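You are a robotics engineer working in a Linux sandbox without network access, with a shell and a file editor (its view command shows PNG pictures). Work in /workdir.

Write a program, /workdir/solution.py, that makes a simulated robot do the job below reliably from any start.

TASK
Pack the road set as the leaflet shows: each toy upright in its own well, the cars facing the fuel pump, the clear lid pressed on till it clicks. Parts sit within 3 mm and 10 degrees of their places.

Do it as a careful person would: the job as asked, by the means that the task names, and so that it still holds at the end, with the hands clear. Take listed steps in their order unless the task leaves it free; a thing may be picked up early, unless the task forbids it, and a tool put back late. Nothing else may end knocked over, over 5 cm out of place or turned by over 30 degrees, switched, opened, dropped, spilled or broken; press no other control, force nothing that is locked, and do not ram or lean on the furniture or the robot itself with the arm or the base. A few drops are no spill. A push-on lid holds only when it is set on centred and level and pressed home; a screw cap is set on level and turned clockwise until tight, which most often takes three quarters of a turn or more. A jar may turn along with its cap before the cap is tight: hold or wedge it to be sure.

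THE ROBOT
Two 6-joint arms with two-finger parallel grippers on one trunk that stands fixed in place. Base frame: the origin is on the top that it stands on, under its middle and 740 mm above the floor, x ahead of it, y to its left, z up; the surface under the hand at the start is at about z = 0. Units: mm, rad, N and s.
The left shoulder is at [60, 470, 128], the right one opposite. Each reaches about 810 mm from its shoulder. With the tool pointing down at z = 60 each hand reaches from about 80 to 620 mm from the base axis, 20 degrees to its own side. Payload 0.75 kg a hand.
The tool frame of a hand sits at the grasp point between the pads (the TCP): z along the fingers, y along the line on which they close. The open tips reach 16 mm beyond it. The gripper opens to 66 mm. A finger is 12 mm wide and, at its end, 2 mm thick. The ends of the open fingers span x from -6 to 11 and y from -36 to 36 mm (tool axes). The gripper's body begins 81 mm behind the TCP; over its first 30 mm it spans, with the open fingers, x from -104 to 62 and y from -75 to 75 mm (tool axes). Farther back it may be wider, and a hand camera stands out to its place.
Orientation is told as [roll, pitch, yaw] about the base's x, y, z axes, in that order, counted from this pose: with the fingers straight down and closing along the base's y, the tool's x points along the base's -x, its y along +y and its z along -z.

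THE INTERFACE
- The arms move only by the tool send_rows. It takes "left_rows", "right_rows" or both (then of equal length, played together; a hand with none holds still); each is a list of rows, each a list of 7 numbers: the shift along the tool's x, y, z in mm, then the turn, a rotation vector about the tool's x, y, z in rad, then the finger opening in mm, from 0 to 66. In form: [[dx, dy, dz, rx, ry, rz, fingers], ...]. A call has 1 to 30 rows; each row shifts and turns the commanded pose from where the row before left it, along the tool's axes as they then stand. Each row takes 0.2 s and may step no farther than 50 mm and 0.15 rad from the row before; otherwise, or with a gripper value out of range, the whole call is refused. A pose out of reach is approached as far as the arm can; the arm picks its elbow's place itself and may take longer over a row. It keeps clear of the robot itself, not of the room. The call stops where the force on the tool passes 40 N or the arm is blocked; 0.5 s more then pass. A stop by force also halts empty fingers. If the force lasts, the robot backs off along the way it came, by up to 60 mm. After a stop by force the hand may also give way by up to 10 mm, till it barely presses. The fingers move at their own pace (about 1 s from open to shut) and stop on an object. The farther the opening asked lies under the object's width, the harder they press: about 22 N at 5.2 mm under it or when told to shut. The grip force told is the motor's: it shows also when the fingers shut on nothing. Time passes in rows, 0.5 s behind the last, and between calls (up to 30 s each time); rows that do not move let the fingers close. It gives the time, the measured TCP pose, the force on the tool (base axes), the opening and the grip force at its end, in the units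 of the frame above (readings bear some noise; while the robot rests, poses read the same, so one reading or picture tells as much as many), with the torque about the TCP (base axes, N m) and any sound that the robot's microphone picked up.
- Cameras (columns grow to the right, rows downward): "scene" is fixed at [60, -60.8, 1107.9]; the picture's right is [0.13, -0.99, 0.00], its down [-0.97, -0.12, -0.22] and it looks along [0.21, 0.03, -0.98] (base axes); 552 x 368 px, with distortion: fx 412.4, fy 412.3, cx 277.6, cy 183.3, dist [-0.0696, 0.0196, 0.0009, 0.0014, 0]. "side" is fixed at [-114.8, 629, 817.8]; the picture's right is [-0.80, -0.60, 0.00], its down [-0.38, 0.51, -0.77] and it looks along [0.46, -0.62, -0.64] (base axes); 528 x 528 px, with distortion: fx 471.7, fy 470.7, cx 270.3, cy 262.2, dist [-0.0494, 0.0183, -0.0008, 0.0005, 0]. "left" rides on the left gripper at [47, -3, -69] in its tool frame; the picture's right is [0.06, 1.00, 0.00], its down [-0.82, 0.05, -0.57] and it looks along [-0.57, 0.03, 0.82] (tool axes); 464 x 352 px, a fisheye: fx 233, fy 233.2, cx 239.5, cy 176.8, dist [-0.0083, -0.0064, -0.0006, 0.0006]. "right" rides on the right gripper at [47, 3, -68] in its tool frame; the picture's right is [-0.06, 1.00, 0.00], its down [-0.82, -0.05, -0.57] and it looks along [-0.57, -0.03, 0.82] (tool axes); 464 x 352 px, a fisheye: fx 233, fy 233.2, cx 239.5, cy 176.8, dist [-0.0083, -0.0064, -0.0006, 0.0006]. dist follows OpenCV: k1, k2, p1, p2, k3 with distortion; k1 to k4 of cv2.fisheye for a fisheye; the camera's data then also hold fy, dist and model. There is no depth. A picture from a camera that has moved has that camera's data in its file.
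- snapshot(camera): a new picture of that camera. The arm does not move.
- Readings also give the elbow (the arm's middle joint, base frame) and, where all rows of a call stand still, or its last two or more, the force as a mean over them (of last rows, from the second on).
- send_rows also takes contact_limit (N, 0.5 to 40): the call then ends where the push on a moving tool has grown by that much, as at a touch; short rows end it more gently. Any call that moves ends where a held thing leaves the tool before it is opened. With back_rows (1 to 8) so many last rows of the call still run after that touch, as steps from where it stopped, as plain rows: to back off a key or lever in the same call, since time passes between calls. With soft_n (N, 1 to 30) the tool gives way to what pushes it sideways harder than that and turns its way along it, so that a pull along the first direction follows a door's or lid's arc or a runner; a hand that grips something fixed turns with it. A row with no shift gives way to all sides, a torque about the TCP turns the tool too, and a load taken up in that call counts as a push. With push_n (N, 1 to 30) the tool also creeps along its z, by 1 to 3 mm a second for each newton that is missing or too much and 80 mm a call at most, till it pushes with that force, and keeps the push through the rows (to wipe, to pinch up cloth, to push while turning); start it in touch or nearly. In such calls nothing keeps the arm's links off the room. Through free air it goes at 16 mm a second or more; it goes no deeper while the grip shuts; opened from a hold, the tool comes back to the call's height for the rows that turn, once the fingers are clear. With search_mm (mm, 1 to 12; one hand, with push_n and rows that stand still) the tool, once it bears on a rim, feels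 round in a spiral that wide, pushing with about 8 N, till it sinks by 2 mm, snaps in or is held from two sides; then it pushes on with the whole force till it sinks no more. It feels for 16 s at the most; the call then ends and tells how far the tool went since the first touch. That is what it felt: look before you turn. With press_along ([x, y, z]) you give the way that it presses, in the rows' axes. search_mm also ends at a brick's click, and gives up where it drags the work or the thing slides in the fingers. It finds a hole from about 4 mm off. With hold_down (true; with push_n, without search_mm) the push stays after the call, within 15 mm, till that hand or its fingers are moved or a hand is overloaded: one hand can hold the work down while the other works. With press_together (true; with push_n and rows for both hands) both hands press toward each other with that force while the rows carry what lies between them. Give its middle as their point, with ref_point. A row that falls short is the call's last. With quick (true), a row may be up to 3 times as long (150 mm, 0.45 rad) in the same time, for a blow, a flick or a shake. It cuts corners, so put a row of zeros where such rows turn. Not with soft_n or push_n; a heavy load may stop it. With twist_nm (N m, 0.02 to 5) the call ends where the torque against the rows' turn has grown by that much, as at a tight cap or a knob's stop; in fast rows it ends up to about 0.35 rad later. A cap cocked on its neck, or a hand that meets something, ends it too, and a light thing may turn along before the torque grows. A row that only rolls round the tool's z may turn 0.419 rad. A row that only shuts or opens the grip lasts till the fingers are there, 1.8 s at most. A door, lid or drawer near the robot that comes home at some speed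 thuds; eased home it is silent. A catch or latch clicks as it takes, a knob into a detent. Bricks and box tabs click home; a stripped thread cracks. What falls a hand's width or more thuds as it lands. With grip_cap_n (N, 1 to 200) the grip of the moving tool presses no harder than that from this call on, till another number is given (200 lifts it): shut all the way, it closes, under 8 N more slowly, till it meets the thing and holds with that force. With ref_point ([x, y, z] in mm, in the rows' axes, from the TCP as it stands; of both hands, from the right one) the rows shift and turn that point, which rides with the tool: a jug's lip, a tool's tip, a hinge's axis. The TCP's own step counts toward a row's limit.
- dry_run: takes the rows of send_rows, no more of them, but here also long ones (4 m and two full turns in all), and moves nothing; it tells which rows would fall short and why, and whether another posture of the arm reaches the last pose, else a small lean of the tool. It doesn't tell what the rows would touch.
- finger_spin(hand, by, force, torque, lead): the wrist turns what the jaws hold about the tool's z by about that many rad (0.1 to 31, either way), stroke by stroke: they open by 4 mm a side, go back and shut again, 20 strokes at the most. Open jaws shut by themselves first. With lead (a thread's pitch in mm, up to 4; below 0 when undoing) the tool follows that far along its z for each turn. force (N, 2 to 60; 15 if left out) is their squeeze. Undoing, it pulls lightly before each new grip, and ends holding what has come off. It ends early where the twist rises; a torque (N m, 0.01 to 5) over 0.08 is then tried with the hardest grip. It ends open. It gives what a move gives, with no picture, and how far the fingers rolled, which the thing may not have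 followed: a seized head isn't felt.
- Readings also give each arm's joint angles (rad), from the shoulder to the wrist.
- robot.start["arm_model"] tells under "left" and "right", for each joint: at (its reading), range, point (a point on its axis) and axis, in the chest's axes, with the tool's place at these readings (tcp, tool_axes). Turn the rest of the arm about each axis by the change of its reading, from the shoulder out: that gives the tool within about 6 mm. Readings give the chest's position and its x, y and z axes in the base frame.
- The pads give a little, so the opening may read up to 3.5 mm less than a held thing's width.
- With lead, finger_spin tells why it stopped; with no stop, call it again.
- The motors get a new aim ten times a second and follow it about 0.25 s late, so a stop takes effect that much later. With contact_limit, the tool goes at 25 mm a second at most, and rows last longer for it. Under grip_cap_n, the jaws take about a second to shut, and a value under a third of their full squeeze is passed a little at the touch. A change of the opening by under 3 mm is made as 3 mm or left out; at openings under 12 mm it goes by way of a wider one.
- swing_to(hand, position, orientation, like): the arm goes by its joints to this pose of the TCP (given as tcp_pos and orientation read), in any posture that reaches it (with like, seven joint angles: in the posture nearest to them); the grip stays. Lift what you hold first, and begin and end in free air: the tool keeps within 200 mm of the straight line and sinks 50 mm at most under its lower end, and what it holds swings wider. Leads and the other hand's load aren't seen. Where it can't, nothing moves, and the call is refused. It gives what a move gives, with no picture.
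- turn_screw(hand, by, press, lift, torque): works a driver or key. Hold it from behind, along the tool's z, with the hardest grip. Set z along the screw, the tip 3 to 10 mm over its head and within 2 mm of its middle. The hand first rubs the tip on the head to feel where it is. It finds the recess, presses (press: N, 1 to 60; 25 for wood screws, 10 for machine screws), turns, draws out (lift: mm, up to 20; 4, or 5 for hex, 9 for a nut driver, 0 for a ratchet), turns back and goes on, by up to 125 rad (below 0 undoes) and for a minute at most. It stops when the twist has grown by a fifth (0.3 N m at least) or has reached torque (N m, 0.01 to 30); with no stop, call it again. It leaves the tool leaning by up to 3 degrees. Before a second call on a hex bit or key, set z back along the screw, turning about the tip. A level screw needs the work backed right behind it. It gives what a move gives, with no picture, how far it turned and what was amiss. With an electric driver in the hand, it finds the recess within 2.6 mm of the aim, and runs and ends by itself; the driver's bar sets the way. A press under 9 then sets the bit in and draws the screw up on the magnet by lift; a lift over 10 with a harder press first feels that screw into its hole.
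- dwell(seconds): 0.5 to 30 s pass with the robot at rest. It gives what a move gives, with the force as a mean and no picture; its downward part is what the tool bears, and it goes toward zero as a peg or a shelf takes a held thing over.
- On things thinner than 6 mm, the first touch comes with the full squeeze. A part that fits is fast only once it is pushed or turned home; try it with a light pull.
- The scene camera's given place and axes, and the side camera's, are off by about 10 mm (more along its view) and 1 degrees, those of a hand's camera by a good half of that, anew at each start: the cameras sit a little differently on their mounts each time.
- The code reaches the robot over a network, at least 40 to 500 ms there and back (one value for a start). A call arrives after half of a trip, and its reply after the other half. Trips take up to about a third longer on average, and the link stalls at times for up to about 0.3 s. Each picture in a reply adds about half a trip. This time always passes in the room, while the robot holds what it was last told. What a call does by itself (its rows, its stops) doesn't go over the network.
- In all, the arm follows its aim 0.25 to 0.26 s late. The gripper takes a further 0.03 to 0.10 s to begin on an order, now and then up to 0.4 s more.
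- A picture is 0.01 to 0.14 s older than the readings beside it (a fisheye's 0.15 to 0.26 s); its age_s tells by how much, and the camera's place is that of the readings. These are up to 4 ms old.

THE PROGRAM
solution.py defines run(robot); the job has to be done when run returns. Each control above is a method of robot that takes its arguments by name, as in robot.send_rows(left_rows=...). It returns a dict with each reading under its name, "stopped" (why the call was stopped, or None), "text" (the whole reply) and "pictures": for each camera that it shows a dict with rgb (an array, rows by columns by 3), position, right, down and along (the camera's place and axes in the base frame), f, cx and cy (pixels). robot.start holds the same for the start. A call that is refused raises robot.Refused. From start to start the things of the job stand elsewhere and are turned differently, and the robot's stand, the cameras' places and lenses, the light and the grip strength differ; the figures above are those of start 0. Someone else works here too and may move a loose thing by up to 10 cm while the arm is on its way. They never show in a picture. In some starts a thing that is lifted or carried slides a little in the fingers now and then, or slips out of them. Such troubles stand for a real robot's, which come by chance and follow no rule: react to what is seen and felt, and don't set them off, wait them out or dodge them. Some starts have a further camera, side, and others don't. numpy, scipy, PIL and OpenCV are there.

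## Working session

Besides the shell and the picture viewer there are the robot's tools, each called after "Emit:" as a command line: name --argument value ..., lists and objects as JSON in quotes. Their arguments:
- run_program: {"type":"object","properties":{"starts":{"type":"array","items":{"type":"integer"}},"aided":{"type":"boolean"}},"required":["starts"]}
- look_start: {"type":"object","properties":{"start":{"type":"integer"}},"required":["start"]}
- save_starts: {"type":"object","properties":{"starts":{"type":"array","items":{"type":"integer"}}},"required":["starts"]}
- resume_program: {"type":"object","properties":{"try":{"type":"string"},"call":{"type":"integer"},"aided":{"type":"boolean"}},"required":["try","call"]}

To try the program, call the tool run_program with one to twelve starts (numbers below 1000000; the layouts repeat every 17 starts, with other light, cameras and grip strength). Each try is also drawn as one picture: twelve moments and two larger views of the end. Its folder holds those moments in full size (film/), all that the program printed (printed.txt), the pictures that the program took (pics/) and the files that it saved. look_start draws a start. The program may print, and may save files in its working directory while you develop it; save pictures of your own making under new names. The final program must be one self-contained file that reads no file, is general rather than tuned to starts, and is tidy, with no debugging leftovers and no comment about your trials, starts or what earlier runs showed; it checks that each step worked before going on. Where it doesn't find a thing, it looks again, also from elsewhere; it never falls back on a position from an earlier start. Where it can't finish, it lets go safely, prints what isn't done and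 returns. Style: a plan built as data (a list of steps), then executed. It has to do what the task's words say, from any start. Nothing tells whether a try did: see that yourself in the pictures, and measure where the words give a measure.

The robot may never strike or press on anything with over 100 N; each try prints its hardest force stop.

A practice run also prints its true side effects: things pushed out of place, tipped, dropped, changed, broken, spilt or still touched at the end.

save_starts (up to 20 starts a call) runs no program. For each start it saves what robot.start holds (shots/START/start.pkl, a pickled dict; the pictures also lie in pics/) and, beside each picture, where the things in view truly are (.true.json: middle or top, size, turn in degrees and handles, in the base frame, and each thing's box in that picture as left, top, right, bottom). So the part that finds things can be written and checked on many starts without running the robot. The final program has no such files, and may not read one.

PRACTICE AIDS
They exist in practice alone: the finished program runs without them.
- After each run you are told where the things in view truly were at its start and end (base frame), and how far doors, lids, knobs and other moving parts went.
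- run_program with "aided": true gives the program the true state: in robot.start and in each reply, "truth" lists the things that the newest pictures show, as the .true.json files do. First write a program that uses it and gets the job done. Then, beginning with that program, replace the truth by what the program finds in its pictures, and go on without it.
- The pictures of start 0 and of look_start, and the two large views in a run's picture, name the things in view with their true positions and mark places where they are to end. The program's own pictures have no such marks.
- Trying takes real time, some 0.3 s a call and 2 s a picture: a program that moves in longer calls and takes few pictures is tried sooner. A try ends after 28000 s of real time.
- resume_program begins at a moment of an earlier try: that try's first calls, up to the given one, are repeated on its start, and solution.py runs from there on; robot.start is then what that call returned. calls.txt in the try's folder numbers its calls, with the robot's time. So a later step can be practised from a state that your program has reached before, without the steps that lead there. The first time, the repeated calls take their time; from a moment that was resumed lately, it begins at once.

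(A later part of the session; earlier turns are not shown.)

```bash
cd /workdir; ls; cat build.sh; wc -l src/*; cat src/10_geometry.py src/20_pictures.py
```

```text
an1.py
an10.py
an2.py
an3.py
an4.py
an5.py
an6.py
an7.py
an8.py
an9.py
build.sh
cal5.pkl
cam0.py
e1.py
e2.py
e3.py
fing.pkl
kin0.py
lib.py
mont.py
pics
plot.py
runs
shots
solution.py
src
start0
t1.py
tab.py
tray0.py
v
xlib.py
#!/bin/bash
# usage: build.sh out.py [extra files]; concatenates src/*.py
out=$1; shift; cat /workdir/src/[0-9]*.py "$@" > $out
  103 src/10_geometry.py
  193 src/20_pictures.py
  103 src/30_base.py
  186 src/40_arm.py
   55 src/45_calibration.py
  640 total
import itertools
from dataclasses import dataclass, field

import cv2
import numpy as np
from scipy.optimize import least_squares
from scipy.spatial import ConvexHull
from scipy.spatial.transform import Rotation

# ---------------------------------------------------------------- geometry (mm, rad)

X, Y, Z = np.eye(3)
DEG = np.pi / 180


def unit(v):
    return v / (np.linalg.norm(v, axis=-1, keepdims=True) + 1e-12)


def wrap(angle):
    return (angle + np.pi) % (2 * np.pi) - np.pi


def frame(turn=(0, 0, 0), at=(0, 0, 0)):
    """A 4x4 pose from a rotation (vector or matrix) and a place."""
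    turn = np.asarray(turn, float)
    pose = np.eye(4)
    pose[:3, :3] = turn if turn.ndim == 2 else cv2.Rodrigues(turn)[0]
    pose[:3, 3] = at
    return pose


def shift(*at):
    return frame(at=np.ravel(at))


def twist(v):
    return frame(v[3:6], v[:3])


def inv(pose):
    return frame(pose[:3, :3].T, -pose[:3, :3].T @ pose[:3, 3])


def apply(pose, points):
    """Points moved by one pose, or by each of a stack of poses."""
    if pose.ndim == 2:
        return points @ pose[:3, :3].T + pose[:3, 3]
    return points @ pose[:, :3, :3].transpose(0, 2, 1) + pose[:, None, :3, 3]


def rotvec(pose):
    return Rotation.from_matrix(pose[..., :3, :3]).as_rotvec()


def difference(a, b):
    """The shift and the turn that lead from pose a to pose b, in a's axes."""
    step = inv(a) @ b
    return np.r_[step[:3, 3], rotvec(step)]


def turned(pose, turn, about):
    """The pose turned by a rotation vector about a point, both in the pose's parent frame."""
    return shift(about) @ frame(turn) @ shift(-np.asarray(about, float)) @ pose


def between(a, b, part):
    return a @ twist(difference(a, b) * part)


def heading(pose):
    return np.arctan2(pose[1, 0], pose[0, 0])


def axis_turns(axis, angles):
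    """Rotation matrices about one coordinate axis, for an array of angles."""
    i, j = (axis + 1) % 3, (axis + 2) % 3
    out = np.zeros(np.shape(angles) + (3, 3))
    out[..., axis, axis] = 1
    out[..., i, i] = out[..., j, j] = np.cos(angles)
    out[..., j, i] = np.sin(angles)
    out[..., i, j] = -out[..., j, i]
    return out


def frames(turns, places):
    out = np.zeros(turns.shape[:-2] + (4, 4))
    out[..., :3, :3], out[..., :3, 3], out[..., 3, 3] = turns, places, 1
    return out


TOOL_DOWN = frame(np.diag([-1.0, 1.0, -1.0]))


def tool_pose(at, yaw, reach_out=0.0, lean=0.0):
    """A tool pose whose camera looks toward yaw, its fingers raised that way by reach_out."""
    return frame(Z * yaw, at) @ frame(-Y * reach_out) @ frame(X * lean) @ TOOL_DOWN


class Trouble(Exception):
    """A step did not work out."""


# ---------------------------------------------------------------- pictures

# Corners of a finger in the tool frame, y counted from half the opening.
TIP_NEAR, TIP_FAR, TIP_BACK = np.array([[8.52, 0.03, 14.15], [-1.35, -0.06, 14.1], [8.52, 1.71, 14.15]])
ROOT_FAR, ROOT_BACK = np.array([[-26.44, 7.0, -55.0], [18.92, 24.89, -38.0]])
FINGER_EDGES = [(TIP_NEAR, TIP_FAR, 6, 0.15, 0.85), (TIP_FAR, ROOT_FAR, 24, 0.03, 0.9),
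                (ROOT_BACK, TIP_BACK, 24, 0.2, 0.97)]
FINGER_BLADE = np.array([TIP_NEAR, TIP_FAR, TIP_BACK, ROOT_FAR, ROOT_BACK,
                         [19, 5.3, -38], [-30, 8, -66], [-27, 27, -55]])
FINGER_ROOT = np.array([[x, y, z] for x, z in [(18, -36), (26, -40), (30, -48), (26, -62), (-24, -62)]
                        for y in (7.5, 30)])
MIRROR = np.array([1, -1, 1])


def sample(image, pixels):
    """Image values at an array of sub-pixel places."""
    flat = pixels.reshape(-1, 2).astype(np.float32)
    padded = np.vstack([flat, np.zeros((-len(flat) % 1024, 2), np.float32)]).reshape(-1, 1024, 2)
    if not len(padded):
        return np.zeros(pixels.shape[:-1] + image.shape[2:], image.dtype)
    values = cv2.remap(image, padded, None, cv2.INTER_LINEAR, borderMode=cv2.BORDER_REPLICATE)
    return values.reshape(-1, *image.shape[2:])[:len(flat)].reshape(pixels.shape[:-1] + image.shape[2:])


class Picture:
    """One camera picture with its lens model, and the camera's pose as read and as corrected."""

    def __init__(self, data):
        self.rgb = np.asarray(data["rgb"], np.float32)
        self.grey = self.rgb.mean(2)
        self.size = np.array(self.grey.shape[::-1])
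        self.focal = np.array([data["f"], data.get("fy", data["f"])])
        self.centre = np.array([data["cx"], data["cy"]])
        self.dist = np.r_[data.get("dist", []), np.zeros(5)]
        self.fisheye = data.get("model") == "fisheye"
        u, _, v = np.linalg.svd(np.array([data["right"], data["down"], data["along"]]).T)
        self.pose = self.read = frame(u @ v, data["position"])
        self.arm = self.joints = self.opening = None
        self.clear = np.ones(self.grey.shape, np.float32)
        self.clear[:3] = self.clear[-3:] = self.clear[:, :3] = self.clear[:, -3:] = 0
        if self.fisheye:
            rows, cols = np.indices(self.grey.shape)
            self.clear[np.hypot(cols - self.centre[0], rows - self.centre[1]) > 1.03 * self.focal[0]] = 0

    def project(self, points):
        """Pixels of points given in the camera's frame."""
        d = self.dist
        if self.fisheye:
            radius = np.hypot(points[..., 0], points[..., 1]) + 1e-9
            angle = np.minimum(np.arctan2(radius, points[..., 2]), 1.6)
            a2 = angle * angle
            scale = angle * (1 + a2 * (d[0] + a2 * (d[1] + a2 * (d[2] + a2 * d[3])))) / radius
            return points[..., :2] * scale[..., None] * self.focal + self.centre
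        depth = np.maximum(points[..., 2], 1.0)
        x, y = points[..., 0] / depth, points[..., 1] / depth
        r2 = np.minimum(x * x + y * y, 2.0)
        scale = 1 + r2 * (d[0] + r2 * (d[1] + r2 * d[4]))
        bent = [x * scale + 2 * d[2] * x * y + d[3] * (r2 + 2 * x * x),
                y * scale + 2 * d[3] * x * y + d[2] * (r2 + 2 * y * y)]
        return np.stack(bent, -1) * self.focal + self.centre

    def pixels(self, points):
        """Pixels of points given in the base frame."""
        return self.project(apply(inv(self.pose), points))

    def rays(self, pixels):
        """Unit rays through pixels, in the camera's frame."""
        guess = (pixels - self.centre) / self.focal
        for _ in range(4):
            radius = np.linalg.norm(guess, axis=-1, keepdims=True) + 1e-9
            if self.fisheye:
                rays = np.concatenate([guess * np.sin(radius) / radius, np.cos(radius)], -1)
            else:
                rays = unit(np.concatenate([guess, np.ones_like(radius)], -1))
            guess = guess + (pixels - self.project(rays)) / self.focal
        return rays

    def on_level(self, pixels, height):
        """Where the rays through pixels meet a level plane, in the base frame."""
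        rays = self.rays(pixels) @ self.pose[:3, :3].T
        return self.pose[:3, 3] + rays * ((height - self.pose[2, 3]) / np.minimum(rays[..., 2:], -1e-3))

    def flatten(self, image, plane, half_size, cell):
        """The image laid onto a plane (posed in the camera's frame), rows along its y."""
        xs, ys = (np.arange(-half, half + 1e-6, cell) for half in half_size)
        grid = np.stack([*np.meshgrid(xs, ys), np.zeros((len(ys), len(xs)))], -1)
        pixels = self.project(apply(plane, grid)).astype(np.float32)
        return cv2.remap(image, pixels, None, cv2.INTER_LINEAR)

    def hull_mask(self, hulls, margin):
        """1 where none of the convex point sets (camera frame) shows, with a margin in pixels."""
        mask = np.ones(self.grey.shape, np.float32)
        for points in hulls:
            if points[:, 2].max() > 5:
                outline = cv2.convexHull(np.round(self.project(points)).astype(np.int32))
                cv2.fillConvexPoly(mask, outline, 0)
        return cv2.erode(mask, np.ones((2 * margin + 1,) * 2))

    def hide_fingers(self, tool_in_camera, margin=2):
        hulls = [apply(tool_in_camera, (part + Y * self.opening / 2) * side)
                 for part in (FINGER_BLADE, FINGER_ROOT) for side in (1, MIRROR)]
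        self.clear = self.clear * self.hull_mask(hulls, margin)

    def across(self, points, tangents):
        """Pixels of edge points (camera frame) and the edges' unit normals in the picture."""
        pixels = self.project(points)
        along = unit(self.project(points + 0.2 * tangents) - pixels)
        return pixels, np.c_[-along[:, 1], along[:, 0]]


def profiles(image, pixels, normals, reach):
    """Image values on short lines across edges, and the offsets at which they were taken."""
    offsets = np.arange(-reach - 1.5, reach + 1.6, 0.5)
    lines = pixels[:, None] + normals[:, None] * offsets[:, None]
    beside = np.c_[normals[:, 1], -normals[:, 0]][:, None] * 0.8
    return sample(image, np.array([lines - beside, lines, lines + beside])).mean(0), offsets


def peaks(slope, merit, offsets):
    """Per line, the sub-pixel place and the merit of the best local top of the slope."""
    before, here, after = slope[:, :-2], slope[:, 1:-1], slope[:, 2:]
    merit = merit[:, 1:-1] * ((here >= before) & (here >= after))
    line, best = np.arange(len(slope)), merit.argmax(1)
    a, b, c = before[line, best], here[line, best], after[line, best]
    fine = np.clip((a - c) / (2 * (a - 2 * b + c) - 1e-6), -1, 1)
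    return offsets[best + 1] + 0.75 + 0.5 * fine, merit[line, best]


def rising_edges(grey, pixels, normals, reach):
    """Offsets and strengths of the clearest dark-to-bright steps along the normals."""
    values, offsets = profiles(grey, pixels, normals, reach)
    slope = values[:, 3:] - values[:, :-3]
    return peaks(slope, slope, offsets)


@dataclass
class Matches:
    """Model points and the picture lines on which they were found."""
    picture: Picture
    to_camera: np.ndarray
    points: np.ndarray
    targets: np.ndarray
    normals: np.ndarray
    weights: np.ndarray

    def misses(self, pose):
        pixels = self.picture.project(apply(self.to_camera @ pose, self.points))
        return ((pixels - self.targets) * self.normals).sum(1)


def align(pose, matches, scale, prior=None):
    """Robust Gauss-Newton fit of a pose to edge matches; prior(pose) gives further residuals."""
    weights = np.concatenate([m.weights for m in matches])
    steps = np.array([0.01] * 3 + [1e-4] * 3)
    nudges = [twist(row) for row in np.diag(steps)]

    def residuals(trial):
        return np.concatenate([m.misses(trial) for m in matches] + ([prior(trial)] if prior else []))

    for _ in range(3):
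        now = residuals(pose)
        slopes = np.array([residuals(pose @ nudge) - now for nudge in nudges]).T / steps
        weight = np.ones(len(now))
        weight[:len(weights)] = weights / (1 + (now[:len(weights)] / scale) ** 2)
        normal = slopes.T @ (slopes * weight[:, None]) + np.diag([0.02] * 3 + [10.0] * 3)
        pose = pose @ twist(-np.linalg.solve(normal, slopes.T @ (weight * now)))
    return pose


def find_fingers(pictures, tool_in_camera):
    """The tool's pose in the camera's frame, from the open fingers' outline in several pictures."""
    picture = pictures[0]
    grey = np.percentile([p.grey for p in pictures], 70, axis=0).astype(np.float32)
    points = np.vstack([a + (b - a) * np.linspace(lo, hi, n)[:, None] for a, b, n, lo, hi in FINGER_EDGES])
    tangents = np.vstack([np.tile(unit(b - a), (n, 1)) for a, b, n, _, _ in FINGER_EDGES])
    points = points + Y * picture.opening / 2
    points, tangents = np.vstack([points, points * MIRROR]), np.vstack([tangents, -tangents * MIRROR])
    tangents = tangents @ tool_in_camera[:3, :3].T
    _, normals = picture.across(apply(tool_in_camera, points), tangents)
    span = np.arange(-21, 21.1, 1.5)
    moves = np.array(list(itertools.product(span, span, span)))
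    smooth = np.log(cv2.GaussianBlur(grey, (0, 0), 1.5) + 15)
    pixels = picture.project(apply(tool_in_camera, points[::2]) + moves[:, None])
    step = sample(smooth, pixels + 4 * normals[::2]) - sample(smooth, pixels - 4 * normals[::2])
    pose = shift(moves[np.minimum(step, 0.6).mean(1).argmax()]) @ tool_in_camera
    for reach in (7, 5, 3, 2, 2):
        pixels, normals = picture.across(apply(pose, points), tangents)
        offsets, strength = rising_edges(grey, pixels, normals, reach)
        found = Matches(picture, np.eye(4), points, pixels + normals * offsets[:, None], normals, 1.0 * (strength > 6))
        pose = align(pose, [found], reach / 5, lambda trial: difference(tool_in_camera, trial)[3:] * 60)
    return pose, np.mean((abs(found.misses(pose)) < 0.7) * found.weights)
```

```bash
cd /workdir; cat src/30_base.py src/40_arm.py src/45_calibration.py
```

```text
# ---------------------------------------------------------------- the base and its wells

MAT_TOP = 9.0
BASE_TOP = 27.5
BASE_HALF = np.array([145.0, 90.0])


@dataclass(eq=False)
class Well:
    """A well in the base's frame (x toward the pump, y toward the cones); no width means round."""
    toy: str
    x: float
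    y: float
    length: float
    width: float = 0.0

    def outline(self):
        """Points on the rim, and the directions that lead out of the well there."""
        if not self.width:
            angles = np.arange(0, 2 * np.pi, 5 / self.length)
            out = np.c_[np.cos(angles), np.sin(angles), 0 * angles]
            return [self.x, self.y, 0] + out * self.length / 2, out
        points, out = [], []
        for normal, depth, side in [(X, self.length, self.width), (-X, self.length, self.width),
                                    (Y, self.width, self.length), (-Y, self.width, self.length)]:
            for along in np.linspace(2 - side / 2, side / 2 - 2, int(side / 2.5)):
                points.append([self.x, self.y, 0] + normal * depth / 2 + np.cross(Z, normal) * along)
                out.append(normal)
        return np.array(points), np.array(out)


# The leaflet's steps, in their order.
LEAFLET = [
    [Well("cone", x, 54, 27.4, 27.4) for x in (-110, -66, 66, 110)],
    [Well("stop sign", -22, 54, 24.3), Well("arrow sign", 22, 54, 24.3)],
    [Well("barrier", -98, 0, 53.5, 19.5), Well("barrier", 98, 0, 53.5, 19.5), Well("traffic light", 0, 0, 22.4, 22.4)],
    [Well("drum", -44, 0, 27.3), Well("drum", 44, 0, 27.3)],
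    [Well("red car", -98, -54, 59.6, 27.3), Well("blue car", -26, -54, 59.6, 27.3),
     Well("green car", 46, -54, 59.6, 27.3), Well("fuel pump", 110, -54, 25.5, 19.4)],
]
WELLS = [well for step in LEAFLET for well in step]
RIM_POINTS, RIM_OUT = (np.vstack(part) for part in zip(*(well.outline() for well in WELLS)))


def fit_base(picture, pose, reaches, mask=None):
    """Refine the base's pose in the camera's frame on the wells' rims.

    Gives the pose, the number of rim points that fit and their share of those in view."""
    clear = picture.clear if mask is None else picture.clear * mask
    tangents = np.cross(Z, RIM_OUT)
    for reach in reaches:
        pixels, normals = picture.across(apply(pose, RIM_POINTS), tangents @ pose[:3, :3].T)
        seen = (sample(clear, pixels + 2 * normals) > 0.99) & (sample(clear, pixels - 2 * normals) > 0.99)
        if seen.sum() < 30:
            return pose, 0, 0.0
        pixels, normals = pixels[seen], normals[seen]
        offsets, strength = rising_edges(picture.grey, pixels, normals, reach)
        found = Matches(picture, np.eye(4), RIM_POINTS[seen], pixels + normals * offsets[:, None], normals,
                        np.clip((strength - 4) / 12, 0, 1))
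        pose = align(pose, [found], max(reach / 5, 0.3))
    good = (abs(found.misses(pose)) < 0.5) & (found.weights > 0.1)
    return pose, int(good.sum()), good.mean()


def base_pattern(cell):
    """The base's top as a band-passed picture: white with dark wells."""
    xs, ys = (np.arange(-half, half + 1e-6, cell) for half in BASE_HALF - 5)
    x, y = np.meshgrid(xs, ys)
    top = np.ones(x.shape, np.float32)
    for well in WELLS:
        if well.width:
            top[(abs(x - well.x) < well.length / 2) & (abs(y - well.y) < well.width / 2)] = 0
        else:
            top[np.hypot(x - well.x, y - well.y) < well.length / 2] = 0
    return cv2.GaussianBlur(top, (0, 0), 1) - cv2.GaussianBlur(top, (0, 0), 10 / cell)


def search_base(picture, guess, span, turns, heights=(0,), mask=None):
    """Look for the base around a guessed pose (camera frame); gives what fit_base gives."""
    cell = 2.5
    pattern = base_pattern(cell)
    clear = picture.clear if mask is None else picture.clear * mask
    layers = np.dstack([np.log(cv2.GaussianBlur(picture.rgb.min(2), (0, 0), 0.7) + 15) * clear, clear])
    candidates = []
    for turn, height in itertools.product(turns, heights):
        plane = guess @ frame(Z * turn, Z * height)
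        flat = picture.flatten(layers, plane, BASE_HALF - 5 + span, cell)
        mean = cv2.GaussianBlur(flat, (0, 0), 10 / cell)
        detail = np.clip(flat[..., 0] - flat[..., 1] * mean[..., 0] / (mean[..., 1] + 1e-3), -0.5, 0.5)
        match = cv2.matchTemplate(detail, pattern, cv2.TM_CCORR)
        row, col = np.unravel_index(match.argmax(), match.shape)
        candidates.append((match.max(), plane @ shift(col * cell - span, row * cell - span, 0)))
    candidates.sort(key=lambda c: -c[0])
    coarse = 6 / np.linalg.norm(candidates[0][1][:3, 3]) * picture.focal[0]
    reaches = np.maximum(np.round(coarse * np.array([1, 0.8, 0.6, 0.4, 0.3, 0.2, 0.1])), 2)
    return max((fit_base(picture, pose, reaches, mask) for _, pose in candidates[:4]), key=lambda fit: fit[1])


def level_base(pose):
    """The pose with its known height and no tilt."""
    return frame(Z * heading(pose), [pose[0, 3], pose[1, 3], BASE_TOP])


# ---------------------------------------------------------------- the arms

OPEN = 66.0
WRIST_TO_TOOL = np.array([[0.0, 0, 1], [0, 1, 0], [-1, 0, 0]])
JOINT_LOW = np.array([-2.9, -1.6, 0.55, -2.9, 0.2, -2.93])
JOINT_HIGH = np.array([2.9, 1.15, 3.0, 2.9, 2.13, 2.93])
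# A joint rests SAG per N m of weight beyond its aim, and trails it by its friction.
SAG = np.array([0, 2.5, 2.1, 5.0, 3.0, 0]) * 1e-3
FRICTION = np.array([5.3, 3.3, 2.7, 2.0, 2.0, 4.3]) * 1e-3
FRICTION_PER_LOAD = np.array([0, 1.25, 1.2, 3.0, 3.0, 0]) * 1e-3
LINK_MASSES = np.array([0.79, 0.32, 0.41, 0.12, 0.85])


class Arm:
    """Kinematics, calibration and friction-compensated motion of one arm.

    Joint angles and poses are the true ones: what is read, plus the calibrated offsets."""

    def __init__(self, robot, name):
        self.robot, self.name = robot, name
        start = robot.start
        model = start["arm_model"][name]
        points = np.array(model["point"])
        self.side = 1 if points[0, 1] > 0 else -1
        self.shoulder = points[1] + start["chest position"]
        self.upper, self.fore = np.linalg.norm(points[[3, 5]] - points[[1, 3]], axis=1)
        self.hand = np.linalg.norm(model["tcp"] - points[5])
        self.crank = np.arccos((points[3, 2] - points[1, 2]) / self.upper) - model["at"][1]
        if abs(self.crank - 0.2) > 0.05:
            self.crank = -np.arccos((points[3, 2] - points[1, 2]) / self.upper) - model["at"][1]
        self.offsets = np.zeros(6)
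        self.reply = start
        self.opening = OPEN
        self.aim = self.goal = self.joints
        self.trail = np.zeros(6)
        self.bias = np.zeros(6)
        first = start["pictures"].get(name) or robot.snapshot(camera=name)["pictures"][name]
        self.mount = self.read_mount = inv(self.pose) @ Picture(first).read

    # Kinematics.

    def links(self, q):
        """Elbow, wrist, tool pose and joint axes for joint angles (one set or a stack)."""
        q = np.asarray(q, float)
        waist = axis_turns(2, q[..., 0])
        elbow = self.shoulder + (waist @ axis_turns(1, q[..., 1] + self.crank))[..., 2] * self.upper
        fore = waist @ axis_turns(1, q[..., 1] + q[..., 2] - np.pi / 2)
        wrist = elbow + fore[..., 0] * self.fore
        bent = fore @ axis_turns(0, q[..., 3]) @ axis_turns(1, q[..., 4])
        tool = frames(bent @ axis_turns(0, q[..., 5]) @ WRIST_TO_TOOL, wrist + bent[..., 0] * self.hand)
        return elbow, wrist, tool, [waist[..., 2], waist[..., 1], waist[..., 1], fore[..., 0], bent[..., 1], bent[..., 0]]

    def forward(self, q):
        return self.links(q)[2]

    def inverse(self, pose):
        """Joint angles for a tool pose (one or a stack), with the elbow up."""
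        wrist = pose[..., :3, 3] - pose[..., :3, 2] * self.hand - self.shoulder
        out = np.hypot(wrist[..., 0], wrist[..., 1])
        far = np.hypot(out, wrist[..., 2])
        a, b = self.upper, self.fore
        waist = np.arctan2(wrist[..., 1], wrist[..., 0])
        at_shoulder = np.arccos(np.clip((a * a + far * far - b * b) / (2 * a * far), -1, 1))
        shoulder = np.arctan2(out, wrist[..., 2]) - at_shoulder - self.crank
        elbow = np.arccos(np.clip((far * far - a * a - b * b) / (2 * a * b), -1, 1)) + self.crank
        fore = axis_turns(2, waist) @ axis_turns(1, shoulder + elbow - np.pi / 2)
        rest = np.swapaxes(fore, -1, -2) @ pose[..., :3, :3] @ WRIST_TO_TOOL.T
        return np.stack([waist, shoulder, elbow, np.arctan2(rest[..., 1, 0], -rest[..., 2, 0]),
                         np.arccos(np.clip(rest[..., 0, 0], -1, 1)), np.arctan2(rest[..., 0, 1], rest[..., 0, 2])], -1)

    def room(self, q):
        """How far the joints stay from their limits (rad); below 0 they are out of range."""
        read = q - self.offsets
        return np.minimum(read - JOINT_LOW, JOINT_HIGH - read).min(-1)

    def reaches(self, pose, margin=0.0):
        return self.room(self.inverse(pose)) > margin

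    def slack(self, q):
        """Each joint's sag under the arm's weight, and its friction (rad)."""
        elbow, wrist, tool, axes = self.links(q)
        pivots = [self.shoulder, self.shoulder, elbow, wrist, wrist, wrist]
        centres = np.array([self.shoulder + 0.7 * (elbow - self.shoulder), elbow + 0.35 * (wrist - elbow),
                            elbow + 0.84 * (wrist - elbow), wrist + 45 * tool[:3, 2], wrist + 95 * tool[:3, 2]])
        torque = np.zeros(6)
        for j in range(1, 6):
            lever = LINK_MASSES[j - 1:] @ (centres[j - 1:] - pivots[j])
            torque[j] = -9.81e-3 * (axes[j][0] * lever[1] - axes[j][1] * lever[0])
        return SAG * torque, FRICTION + FRICTION_PER_LOAD * abs(torque)

    # Readings.

    @property
    def joints(self):
        turn = Rotation.from_euler("xyz", self.reply[f"{self.name}_orientation"]).as_matrix()
        return self.inverse(frame(turn, self.reply[f"{self.name}_tcp_pos"]) @ TOOL_DOWN) + self.offsets

    @property
    def pose(self):
        return self.forward(self.joints)

    @property
    def width(self):
        return self.reply[f"{self.name}_width"]

    def look(self):
        picture = Picture(self.robot.snapshot(camera=self.name)["pictures"][self.name])
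        picture.arm, picture.opening = self, self.width
        picture.joints = self.inverse(picture.read @ inv(self.read_mount))
        picture.pose = self.forward(picture.joints + self.offsets) @ self.mount
        return picture

    # Motion.

    def anchor(self):
        """Give the motors a known aim, right where the arm is."""
        self.goal, self.trail, self.bias = self.joints, np.zeros(6), np.zeros(6)
        self.aim = self.goal - self.offsets - self.slack(self.goal)[0]
        pose = self.forward(self.aim)
        angles = Rotation.from_matrix((pose @ TOOL_DOWN)[:3, :3]).as_euler("xyz")
        self.reply = self.robot.swing_to(hand=self.name, position=pose[:3, 3].tolist(), orientation=angles.tolist())

    def row_to(self, q):
        """The row that takes the joints to q, aiming ahead by their friction."""
        sag, friction = self.slack(q)
        self.trail = np.clip(self.trail + (q - self.goal) / 0.0015, -1, 1)
        aim = q - self.offsets - sag + self.trail * friction + self.bias
        row = difference(self.forward(self.aim), self.forward(aim)).tolist() + [float(self.opening)]
        self.goal, self.aim = q, aim
        return row

    def send(self, rows, **options):
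        for first in range(0, len(rows), 30):
            self.reply = self.robot.send_rows(**{f"{self.name}_rows": rows[first:first + 30]}, **options)
            if self.reply["stopped"]:
                return self.reply["stopped"]
        return None

    def run(self, path, speed=34.0, rest=0):
        """Move through joint positions at speed mm a row, then stand for some rows."""
        rows = []
        for q in path:
            start = self.goal
            poses = self.forward(np.linspace(start, q, 9))
            length = np.linalg.norm(np.diff(poses[:, :3, 3], axis=0), axis=1).sum()
            turn = np.linalg.norm(rotvec(poses[:-1].transpose(0, 2, 1) @ poses[1:]), axis=1).sum()
            count = int(np.ceil(max(length / speed, turn / min(0.115, speed / 120), 1e-6)))
            if count > 2:
                self.bias = self.bias * 0.5
            rows += [self.row_to(start + (q - start) * (i + 1) / count) for i in range(count)]
        return self.send(rows + [[0.0] * 6 + [float(self.opening)]] * rest)

    def line(self, poses, step=12.0):
        """Joint positions along straight lines from the present goal through the poses."""
        path, start = [], self.forward(self.goal)
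        for pose in poses:
            change = difference(start, pose)
            count = int(np.ceil(max(np.linalg.norm(change[:3]) / step, np.linalg.norm(change[3:]) / 0.1, 1e-6)))
            path += [self.inverse(between(start, pose, (i + 1) / count)) for i in range(count)]
            start = pose
        return path

    def move(self, *poses, speed=20.0, rest=0):
        """Move along straight lines through tool poses."""
        path = self.line(poses, speed * 0.98)
        if self.room(np.array(path)).min() < -0.05 or abs(np.diff([self.goal] + path, axis=0)).max() > 0.9:
            raise Trouble("a move is out of the arm's reach")
        return self.run(path, speed, rest)

    def settle(self, pose, tolerance=0.7, tries=4):
        """Creep to a pose in free air until the readings agree with it."""
        target = self.inverse(pose)
        for _ in range(tries):
            now = self.joints
            miss = difference(self.forward(now), pose)
            if max(np.hypot(*miss[:2]), abs(miss[2]) / 1.7, np.linalg.norm(miss[3:]) * 60) < tolerance:
                break
            self.bias += np.clip(self.goal - now, -0.01, 0.01) * 0.7
            self.goal = now
            self.send([self.row_to(target), [0.0] * 6 + [float(self.opening)]])

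    def grip(self, opening, **options):
        self.opening = float(np.clip(opening, 0, OPEN))
        self.send([[0.0] * 6 + [self.opening]] * 2, **options)


# ---------------------------------------------------------------- calibration on the base

OFFSET_SPREAD = np.array([0.03, 0.01, 0.015, 0.05, 0.05, 0.05])
MOUNT_SPREAD = np.array([6, 6, 6, 0.009, 0.009, 0.009])


def solve_calibration(sightings, fingers, spells):
    """Fit joint offsets, camera mounts and the base's place to sightings of the base.

    A sighting is (picture, base in the camera's frame); fingers maps each arm to its tool's pose
    in the camera's frame; spells tells for each sighting which resting place of the base it shows.
    Gives {arm: (offsets, mount)}, the base's last pose and each sighting's misfit (mm)."""
    arms = list(fingers)
    tips = np.array([TIP_NEAR + Y * OPEN / 2, TIP_NEAR - Y * OPEN / 2])
    guesses = [level_base(picture.pose @ seen) for picture, seen in sightings]
    places = [guesses[spells.index(spell)] for spell in range(max(spells) + 1)]

    def unpack(v):
        fits = {arm: (v[12 * i:12 * i + 6] * OFFSET_SPREAD, arm.read_mount @ twist(v[12 * i + 6:12 * i + 12] * MOUNT_SPREAD))
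                for i, arm in enumerate(arms)}
        moves = v[12 * len(arms):].reshape(-1, 3)
        return fits, [place @ frame(Z * turn / 100, [x, y, 0]) for place, (x, y, turn) in zip(places, moves)]

    def misfits(v):
        fits, bases = unpack(v)
        rows = []
        for (picture, seen), spell in zip(sightings, spells):
            offsets, mount = fits[picture.arm]
            miss = difference(bases[spell] @ inv(seen), picture.arm.forward(picture.joints + offsets) @ mount)
            rows.append(miss * [1, 1, 1, 300, 300, 400])
        return np.array(rows), fits

    def residuals(v):
        rows, fits = misfits(v)
        rows = rows.ravel() / 0.5
        at_tips = [(apply(fits[arm][1] @ fingers[arm], tips) - tips).ravel() / 0.25 for arm in arms]
        return np.concatenate([rows / (1 + rows ** 2 / 16) ** 0.25, *at_tips, v[:12 * len(arms)]])

    best = least_squares(residuals, np.zeros(12 * len(arms) + 3 * len(places)), method="lm").x
    rows, fits = misfits(best)
    return fits, unpack(best)[1][spells[-1]], np.sqrt((rows ** 2).mean(1))


def calibrate_arms(sightings, fingers):
    """Calibrate the arms, allowing for the base having been moved once meanwhile."""
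    count = len(sightings)
    best = solve_calibration(sightings, fingers, [0] * count)
    if best[2].max() > 1.5:
        for split in range(1, count):
            trial = solve_calibration(sightings, fingers, [0] * split + [1] * (count - split))
            if trial[2].mean() < best[2].mean():
                best = trial
    return best
```

```bash
cd /workdir; cat solution.py | head -80; cat xlib.py; cat t1.py; cat mont.py; cat tab.py; python tab.py 0
```

```text
import numpy as np, pickle, time
from scipy.spatial.transform import Rotation as Rot
R0=np.diag([-1.,1.,-1.])
def rpy2R(o): return Rot.from_euler('xyz',o).as_matrix()@R0
def R2rpy(R): return Rot.from_matrix(R@R0.T).as_euler('xyz')
def Rz(a): return Rot.from_rotvec([0,0,a]).as_matrix()
def Ry(a): return Rot.from_rotvec([0,a,0]).as_matrix()
def Rx(a): return Rot.from_rotvec([a,0,0]).as_matrix()
def toolR(yaw,pitch=0.): return Rz(np.radians(yaw))@Ry(np.radians(pitch))@R0
class X:
    def __init__(s,robot):
        s.r=robot; s.last=robot.start; s.log=[]
        s.cmd={h:s.meas(h) for h in('left','right')}; s.w={'left':66,'right':66}
    def meas(s,h): return np.array(s.last[h+'_tcp_pos'],float),rpy2R(s.last[h+'_orientation'])
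    def rec(s,tag,rep):
        s.last=rep
        d={k:v for k,v in rep.items() if k not in('pictures',)}
        d['tag']=tag; d['cmd']={h:(s.cmd[h][0].copy(),s.cmd[h][1].copy()) for h in s.cmd}
        d['pictures']=rep.get('pictures'); s.log.append(d); return rep
    def rows(s,h,p,R,w=None,step=40,rstep=0.13):
        if w is not None: s.w[h]=w
        p0,Ra=s.cmd[h]; rv=Rot.from_matrix(Ra.T@R).as_rotvec(); d=np.array(p,float)-p0
        n=int(max(1,np.ceil(np.linalg.norm(d)/step),np.ceil(np.linalg.norm(rv)/rstep)))
        out=[]
        for i in range(n):
            Ri=Ra@Rot.from_rotvec(rv*i/n).as_matrix()
            out.append([*map(float,Ri.T@d/n),*map(float,rv/n),float(s.w[h])])
        s.cmd[h]=(np.array(p,float),R); return out
    def go(s,h,p,R,w=None,step=40,rstep=0.13,still=0,tag='',**kw):
        rows=s.rows(h,p,R,w,step,rstep)+[[0,0,0,0,0,0,float(s.w[h])]]*still
        for i in range(0,len(rows),30):
            rep=s.rec(tag,s.r.send_rows(**{h+'_rows':rows[i:i+30]},**kw))
        pm,Rm=s.meas(h)
        if rep["stopped"]: print(tag,h,'t',rep['time'],'cmd',np.round(p,1),'err',np.round(pm-p,1),'rot',np.round(np.degrees(Rot.from_matrix(Rm@R.T).as_rotvec()),2),'F',rep[h+'_contact_force'],'w',rep[h+'_width'],rep[h+'_grasp_force'],rep['stopped'])
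        return rep
    def snap(s,c,tag=''):
        keep=s.last; rep=s.r.snapshot(camera=c); s.rec(tag,rep)
        if 'left_tcp_pos' not in rep: s.last=keep
        return rep
    def save(s): pickle.dump((s.r.start,s.log),open('log.pkl','wb'))
def run(robot):
    x=X(robot); rng=np.random.default_rng(int(robot.start['right_tcp_pos'][0]*10))
    def swing(h,p,R,tag='swing'):
        x.cmd[h]=(np.array(p,float),R)
        try: x.rec(tag,robot.swing_to(hand=h,position=list(map(float,p)),orientation=list(map(float,R2rpy(R))))); return True
        except robot.Refused as e: print('refused',h,np.round(p)); return False
    try:
        for h,sg,n in(('right',-1,18),('left',1,14)):
            sh=np.array([60,sg*470.]); k=0
            while k<n:
                lo=(k%3==0)
                p=np.array([rng.uniform(170,430),sg*rng.uniform(-40,130 if lo else 380),rng.uniform(95,130) if lo else rng.uniform(150,260)])
                if h=='left' and p[1]>110: p[2]=rng.uniform(190,260)
                d=np.array([354,20])-p[:2]; az=np.degrees(np.arctan2(d[1],d[0]))+rng.uniform(-50,50)
                pit=-np.clip(np.degrees(np.arctan2(np.linalg.norm(d),p[2]+40))-25+rng.uniform(-15,15),-15,35)
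                R=toolR(az,pit)@Rx(rng.uniform(-.25,.25))
                w=p-200*R[:,2]; dd=w-[*sh,128]
                rel=(az-np.degrees(np.arctan2(dd[1],dd[0]))+180)%360-180
                if np.linalg.norm(dd)>590 or abs(rel)>150 or w[0]>440 or np.hypot(w[0],w[1])<190: continue
                k+=1
                pm=x.meas(h)[0]
                if pm[2]<190: x.go(h,x.cmd[h][0]+[0,0,30]-[0,-sg*30,0],x.cmd[h][1])
                if not swing(h,p+[0,sg*20,50],R): continue
                x.go(h,p,R,still=2,tag='cal'); x.snap(h,'cal')
            swing(h,[300,sg*200,260],toolR(-sg*60))
            swing(h,[340,20+sg*70,170],toolR(-sg*80)); x.go(h,[340,20+sg*70,110],toolR(-sg*80))
            for w in(66,45,26,12,0):
                x.go(h,*x.cmd[h],w=w,still=5,tag='fing'); x.snap(h,'fing')
            x.go(h,[300,sg*200,260],toolR(-sg*60),w=66)
            swing(h,[300,sg*380,260],toolR(0))
        swing('right',[300,-70,230],toolR(0))
        swing('left',[300,200,230],toolR(-90,-70)); swing('left',[300,50,240],toolR(-90,-85))
        for yaw in(0,45,90,180):
            x.go('right',[300,-70,230],toolR(yaw),w=66,still=2,tag='cross'); x.snap('left','cross')
            if yaw==90:
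                x.go('right',[300,-70,230],toolR(yaw),w=26,still=5,tag='cross'); x.snap('left','cross')
    finally: x.save()
import numpy as np, pickle, time
from scipy.spatial.transform import Rotation as Rot
R0=np.diag([-1.,1.,-1.])
def rpy2R(o): return Rot.from_euler('xyz',o).as_matrix()@R0
def R2rpy(R): return Rot.from_matrix(R@R0.T).as_euler('xyz')
def Rz(a): return Rot.from_rotvec([0,0,a]).as_matrix()
def Ry(a): return Rot.from_rotvec([0,a,0]).as_matrix()
def Rx(a): return Rot.from_rotvec([a,0,0]).as_matrix()
def toolR(yaw,pitch=0.): return Rz(np.radians(yaw))@Ry(np.radians(pitch))@R0
class X:
    def __init__(s,robot):
        s.r=robot; s.last=robot.start; s.log=[]
        s.cmd={h:s.meas(h) for h in('left','right')}; s.w={'left':66,'right':66}
    def meas(s,h): return np.array(s.last[h+'_tcp_pos'],float),rpy2R(s.last[h+'_orientation'])
    def rec(s,tag,rep):
        s.last=rep
        d={k:v for k,v in rep.items() if k not in('pictures',)}
        d['tag']=tag; d['cmd']={h:(s.cmd[h][0].copy(),s.cmd[h][1].copy()) for h in s.cmd}
        d['pictures']=rep.get('pictures'); s.log.append(d); return rep
    def rows(s,h,p,R,w=None,step=40,rstep=0.13):
        if w is not None: s.w[h]=w
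        p0,Ra=s.cmd[h]; rv=Rot.from_matrix(Ra.T@R).as_rotvec(); d=np.array(p,float)-p0
        n=int(max(1,np.ceil(np.linalg.norm(d)/step),np.ceil(np.linalg.norm(rv)/rstep)))
        out=[]
        for i in range(n):
            Ri=Ra@Rot.from_rotvec(rv*i/n).as_matrix()
            out.append([*map(float,Ri.T@d/n),*map(float,rv/n),float(s.w[h])])
        s.cmd[h]=(np.array(p,float),R); return out
    def go(s,h,p,R,w=None,step=40,rstep=0.13,still=0,tag='',**kw):
        rows=s.rows(h,p,R,w,step,rstep)+[[0,0,0,0,0,0,float(s.w[h])]]*still
        for i in range(0,len(rows),30):
            rep=s.rec(tag,s.r.send_rows(**{h+'_rows':rows[i:i+30]},**kw))
        pm,Rm=s.meas(h)
        print(tag,h,'t',rep['time'],'cmd',np.round(p,1),'err',np.round(pm-p,1),'rot',np.round(np.degrees(Rot.from_matrix(Rm@R.T).as_rotvec()),2),'F',rep[h+'_contact_force'],'w',rep[h+'_width'],rep[h+'_grasp_force'],rep['stopped'])
        return rep
    def snap(s,c,tag=''):
        keep=s.last; rep=s.r.snapshot(camera=c); s.rec(tag,rep)
        if 'left_tcp_pos' not in rep: s.last=keep
        return rep
    def save(s): pickle.dump((s.r.start,s.log),open('log.pkl','wb'))
from lib import *
import pickle,time
np.set_printoptions(suppress=True,linewidth=170,precision=2)
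class R: pass
for s in(1,2,5):
    st,log=pickle.load(open(f'runs/005_start{s}/log.pkl','rb'));r=R();r.start=st
    arms={h:Arm(r,h) for h in('right','left')}
    if s==1:
        for h,a in arms.items(): print(a.crank,a.upper,a.fore,a.hand,a.joints.round(4),st[h+'_joint angles'],a.read_mount[:3,3])
    t=time.time();p=Picture(st['pictures']['scene']);f=search_base(p,inv(p.pose)@frame(at=[340,20,BASE_TOP]),150,np.arange(0,360,5)*DEG);B=level_base(p.pose@f[0]);print('scene',f[1:],(p.pose@f[0])[:3,3],heading(B)/DEG,time.time()-t)
    S=[];F={}
    for h,a in arms.items():
        P=[]
        for d in [d for d in log if d['tag']=='cal' and d.get('pictures') and h in d['pictures']][2:8]:
            p=Picture(d['pictures'][h]);p.arm=a;p.opening=66;p.joints=a.inverse(p.read@inv(a.read_mount));P.append(p)
        t=time.time();F[a],q=find_fingers(P,inv(a.mount));print(h,'fingers',q,inv(F[a])[:3,3],time.time()-t)
        for p in P:
            p.hide_fingers(F[a]);t=time.time();f=search_base(p,inv(p.pose)@B,100,np.arange(-16,17,4)*DEG,(-15,15));print(f[1],round(f[2],2),round(time.time()-t,2),end='; ')
            if f[2]>.7: S.append((p,f[0]))
        print()
    t=time.time();fits,B,m=calibrate_arms(S,F);print(time.time()-t,B[:3,3],heading(B)/DEG,m)
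    for a,(o,mt) in fits.items(): print(a.name,o*1e3,difference(a.read_mount,mt)*[1,1,1,1e3,1e3,1e3])
import sys,cv2,numpy as np
def mont(files,out,cols=2,scale=1.0,crop=None,labels=None):
    ims=[]
    for i,f in enumerate(files):
        im=cv2.imread(f) if isinstance(f,str) else f
        if crop: im=im[crop[1]:crop[3],crop[0]:crop[2]]
        im=cv2.resize(im,None,fx=scale,fy=scale,interpolation=cv2.INTER_CUBIC)
        if labels: cv2.putText(im,str(labels[i]),(4,16),0,0.55,(0,255,255),1)
        ims.append(im)
    h=max(i.shape[0] for i in ims);w=max(i.shape[1] for i in ims)
    rows=(len(ims)+cols-1)//cols
    o=np.zeros((rows*h,cols*w,3),np.uint8)
    for k,im in enumerate(ims):
        o[k//cols*h:k//cols*h+im.shape[0],k%cols*w:k%cols*w+im.shape[1]]=im
    cv2.imwrite(out,o)
import json,pickle,sys
for i in map(int,sys.argv[1:]):
    s=pickle.load(open(f'shots/{i}/start.pkl','rb'))
    th={}
    t=json.load(open(f'shots/{i}/pics/000_scene.true.json'))['things']
    print('==',i,'L',s['left_tcp_pos'],s['left_orientation'],'R',s['right_tcp_pos'],s['right_orientation'],list(s['pictures']), len(t))
    print('  '+'; '.join(f"{x['name'].replace('little ','').replace('traffic ','').replace('road ','').replace('toy ','')} {int(x['centre'][0])},{int(x['centre'][1])},{int(x['centre'][2])} y{int(x['yaw'])}"+(f" TILT{x['tilt']} {x['size']}" if x['tilt'] else '') for x in t))
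== 0 L [394.2, 470.7, 202.1] [0.002, 0.019, -0.004] R [308.7, -390.7, 333.9] [-0.003, 0.016, 0.002] ['scene', 'right', 'left', 'side'] 16
  set base 355,66,20 y-91; cone 481,-146,31 y-87; cone 485,-233,31 y-176; cone 423,-286,31 y145; cone 413,-354,31 y-153; stop sign 480,-76,37 y21; arrow sign 393,-201,37 y36; barrier 299,-181,28 y173; drum 373,-270,28 y-91; barrier 349,-374,28 y43; drum 490,-381,28 y11; light 357,-320,39 y15; red car 283,-271,24 y142; blue car 146,-253,15 y-110; green car 56,-103,15 y-176; fuel pump 97,29,28 y-136
```

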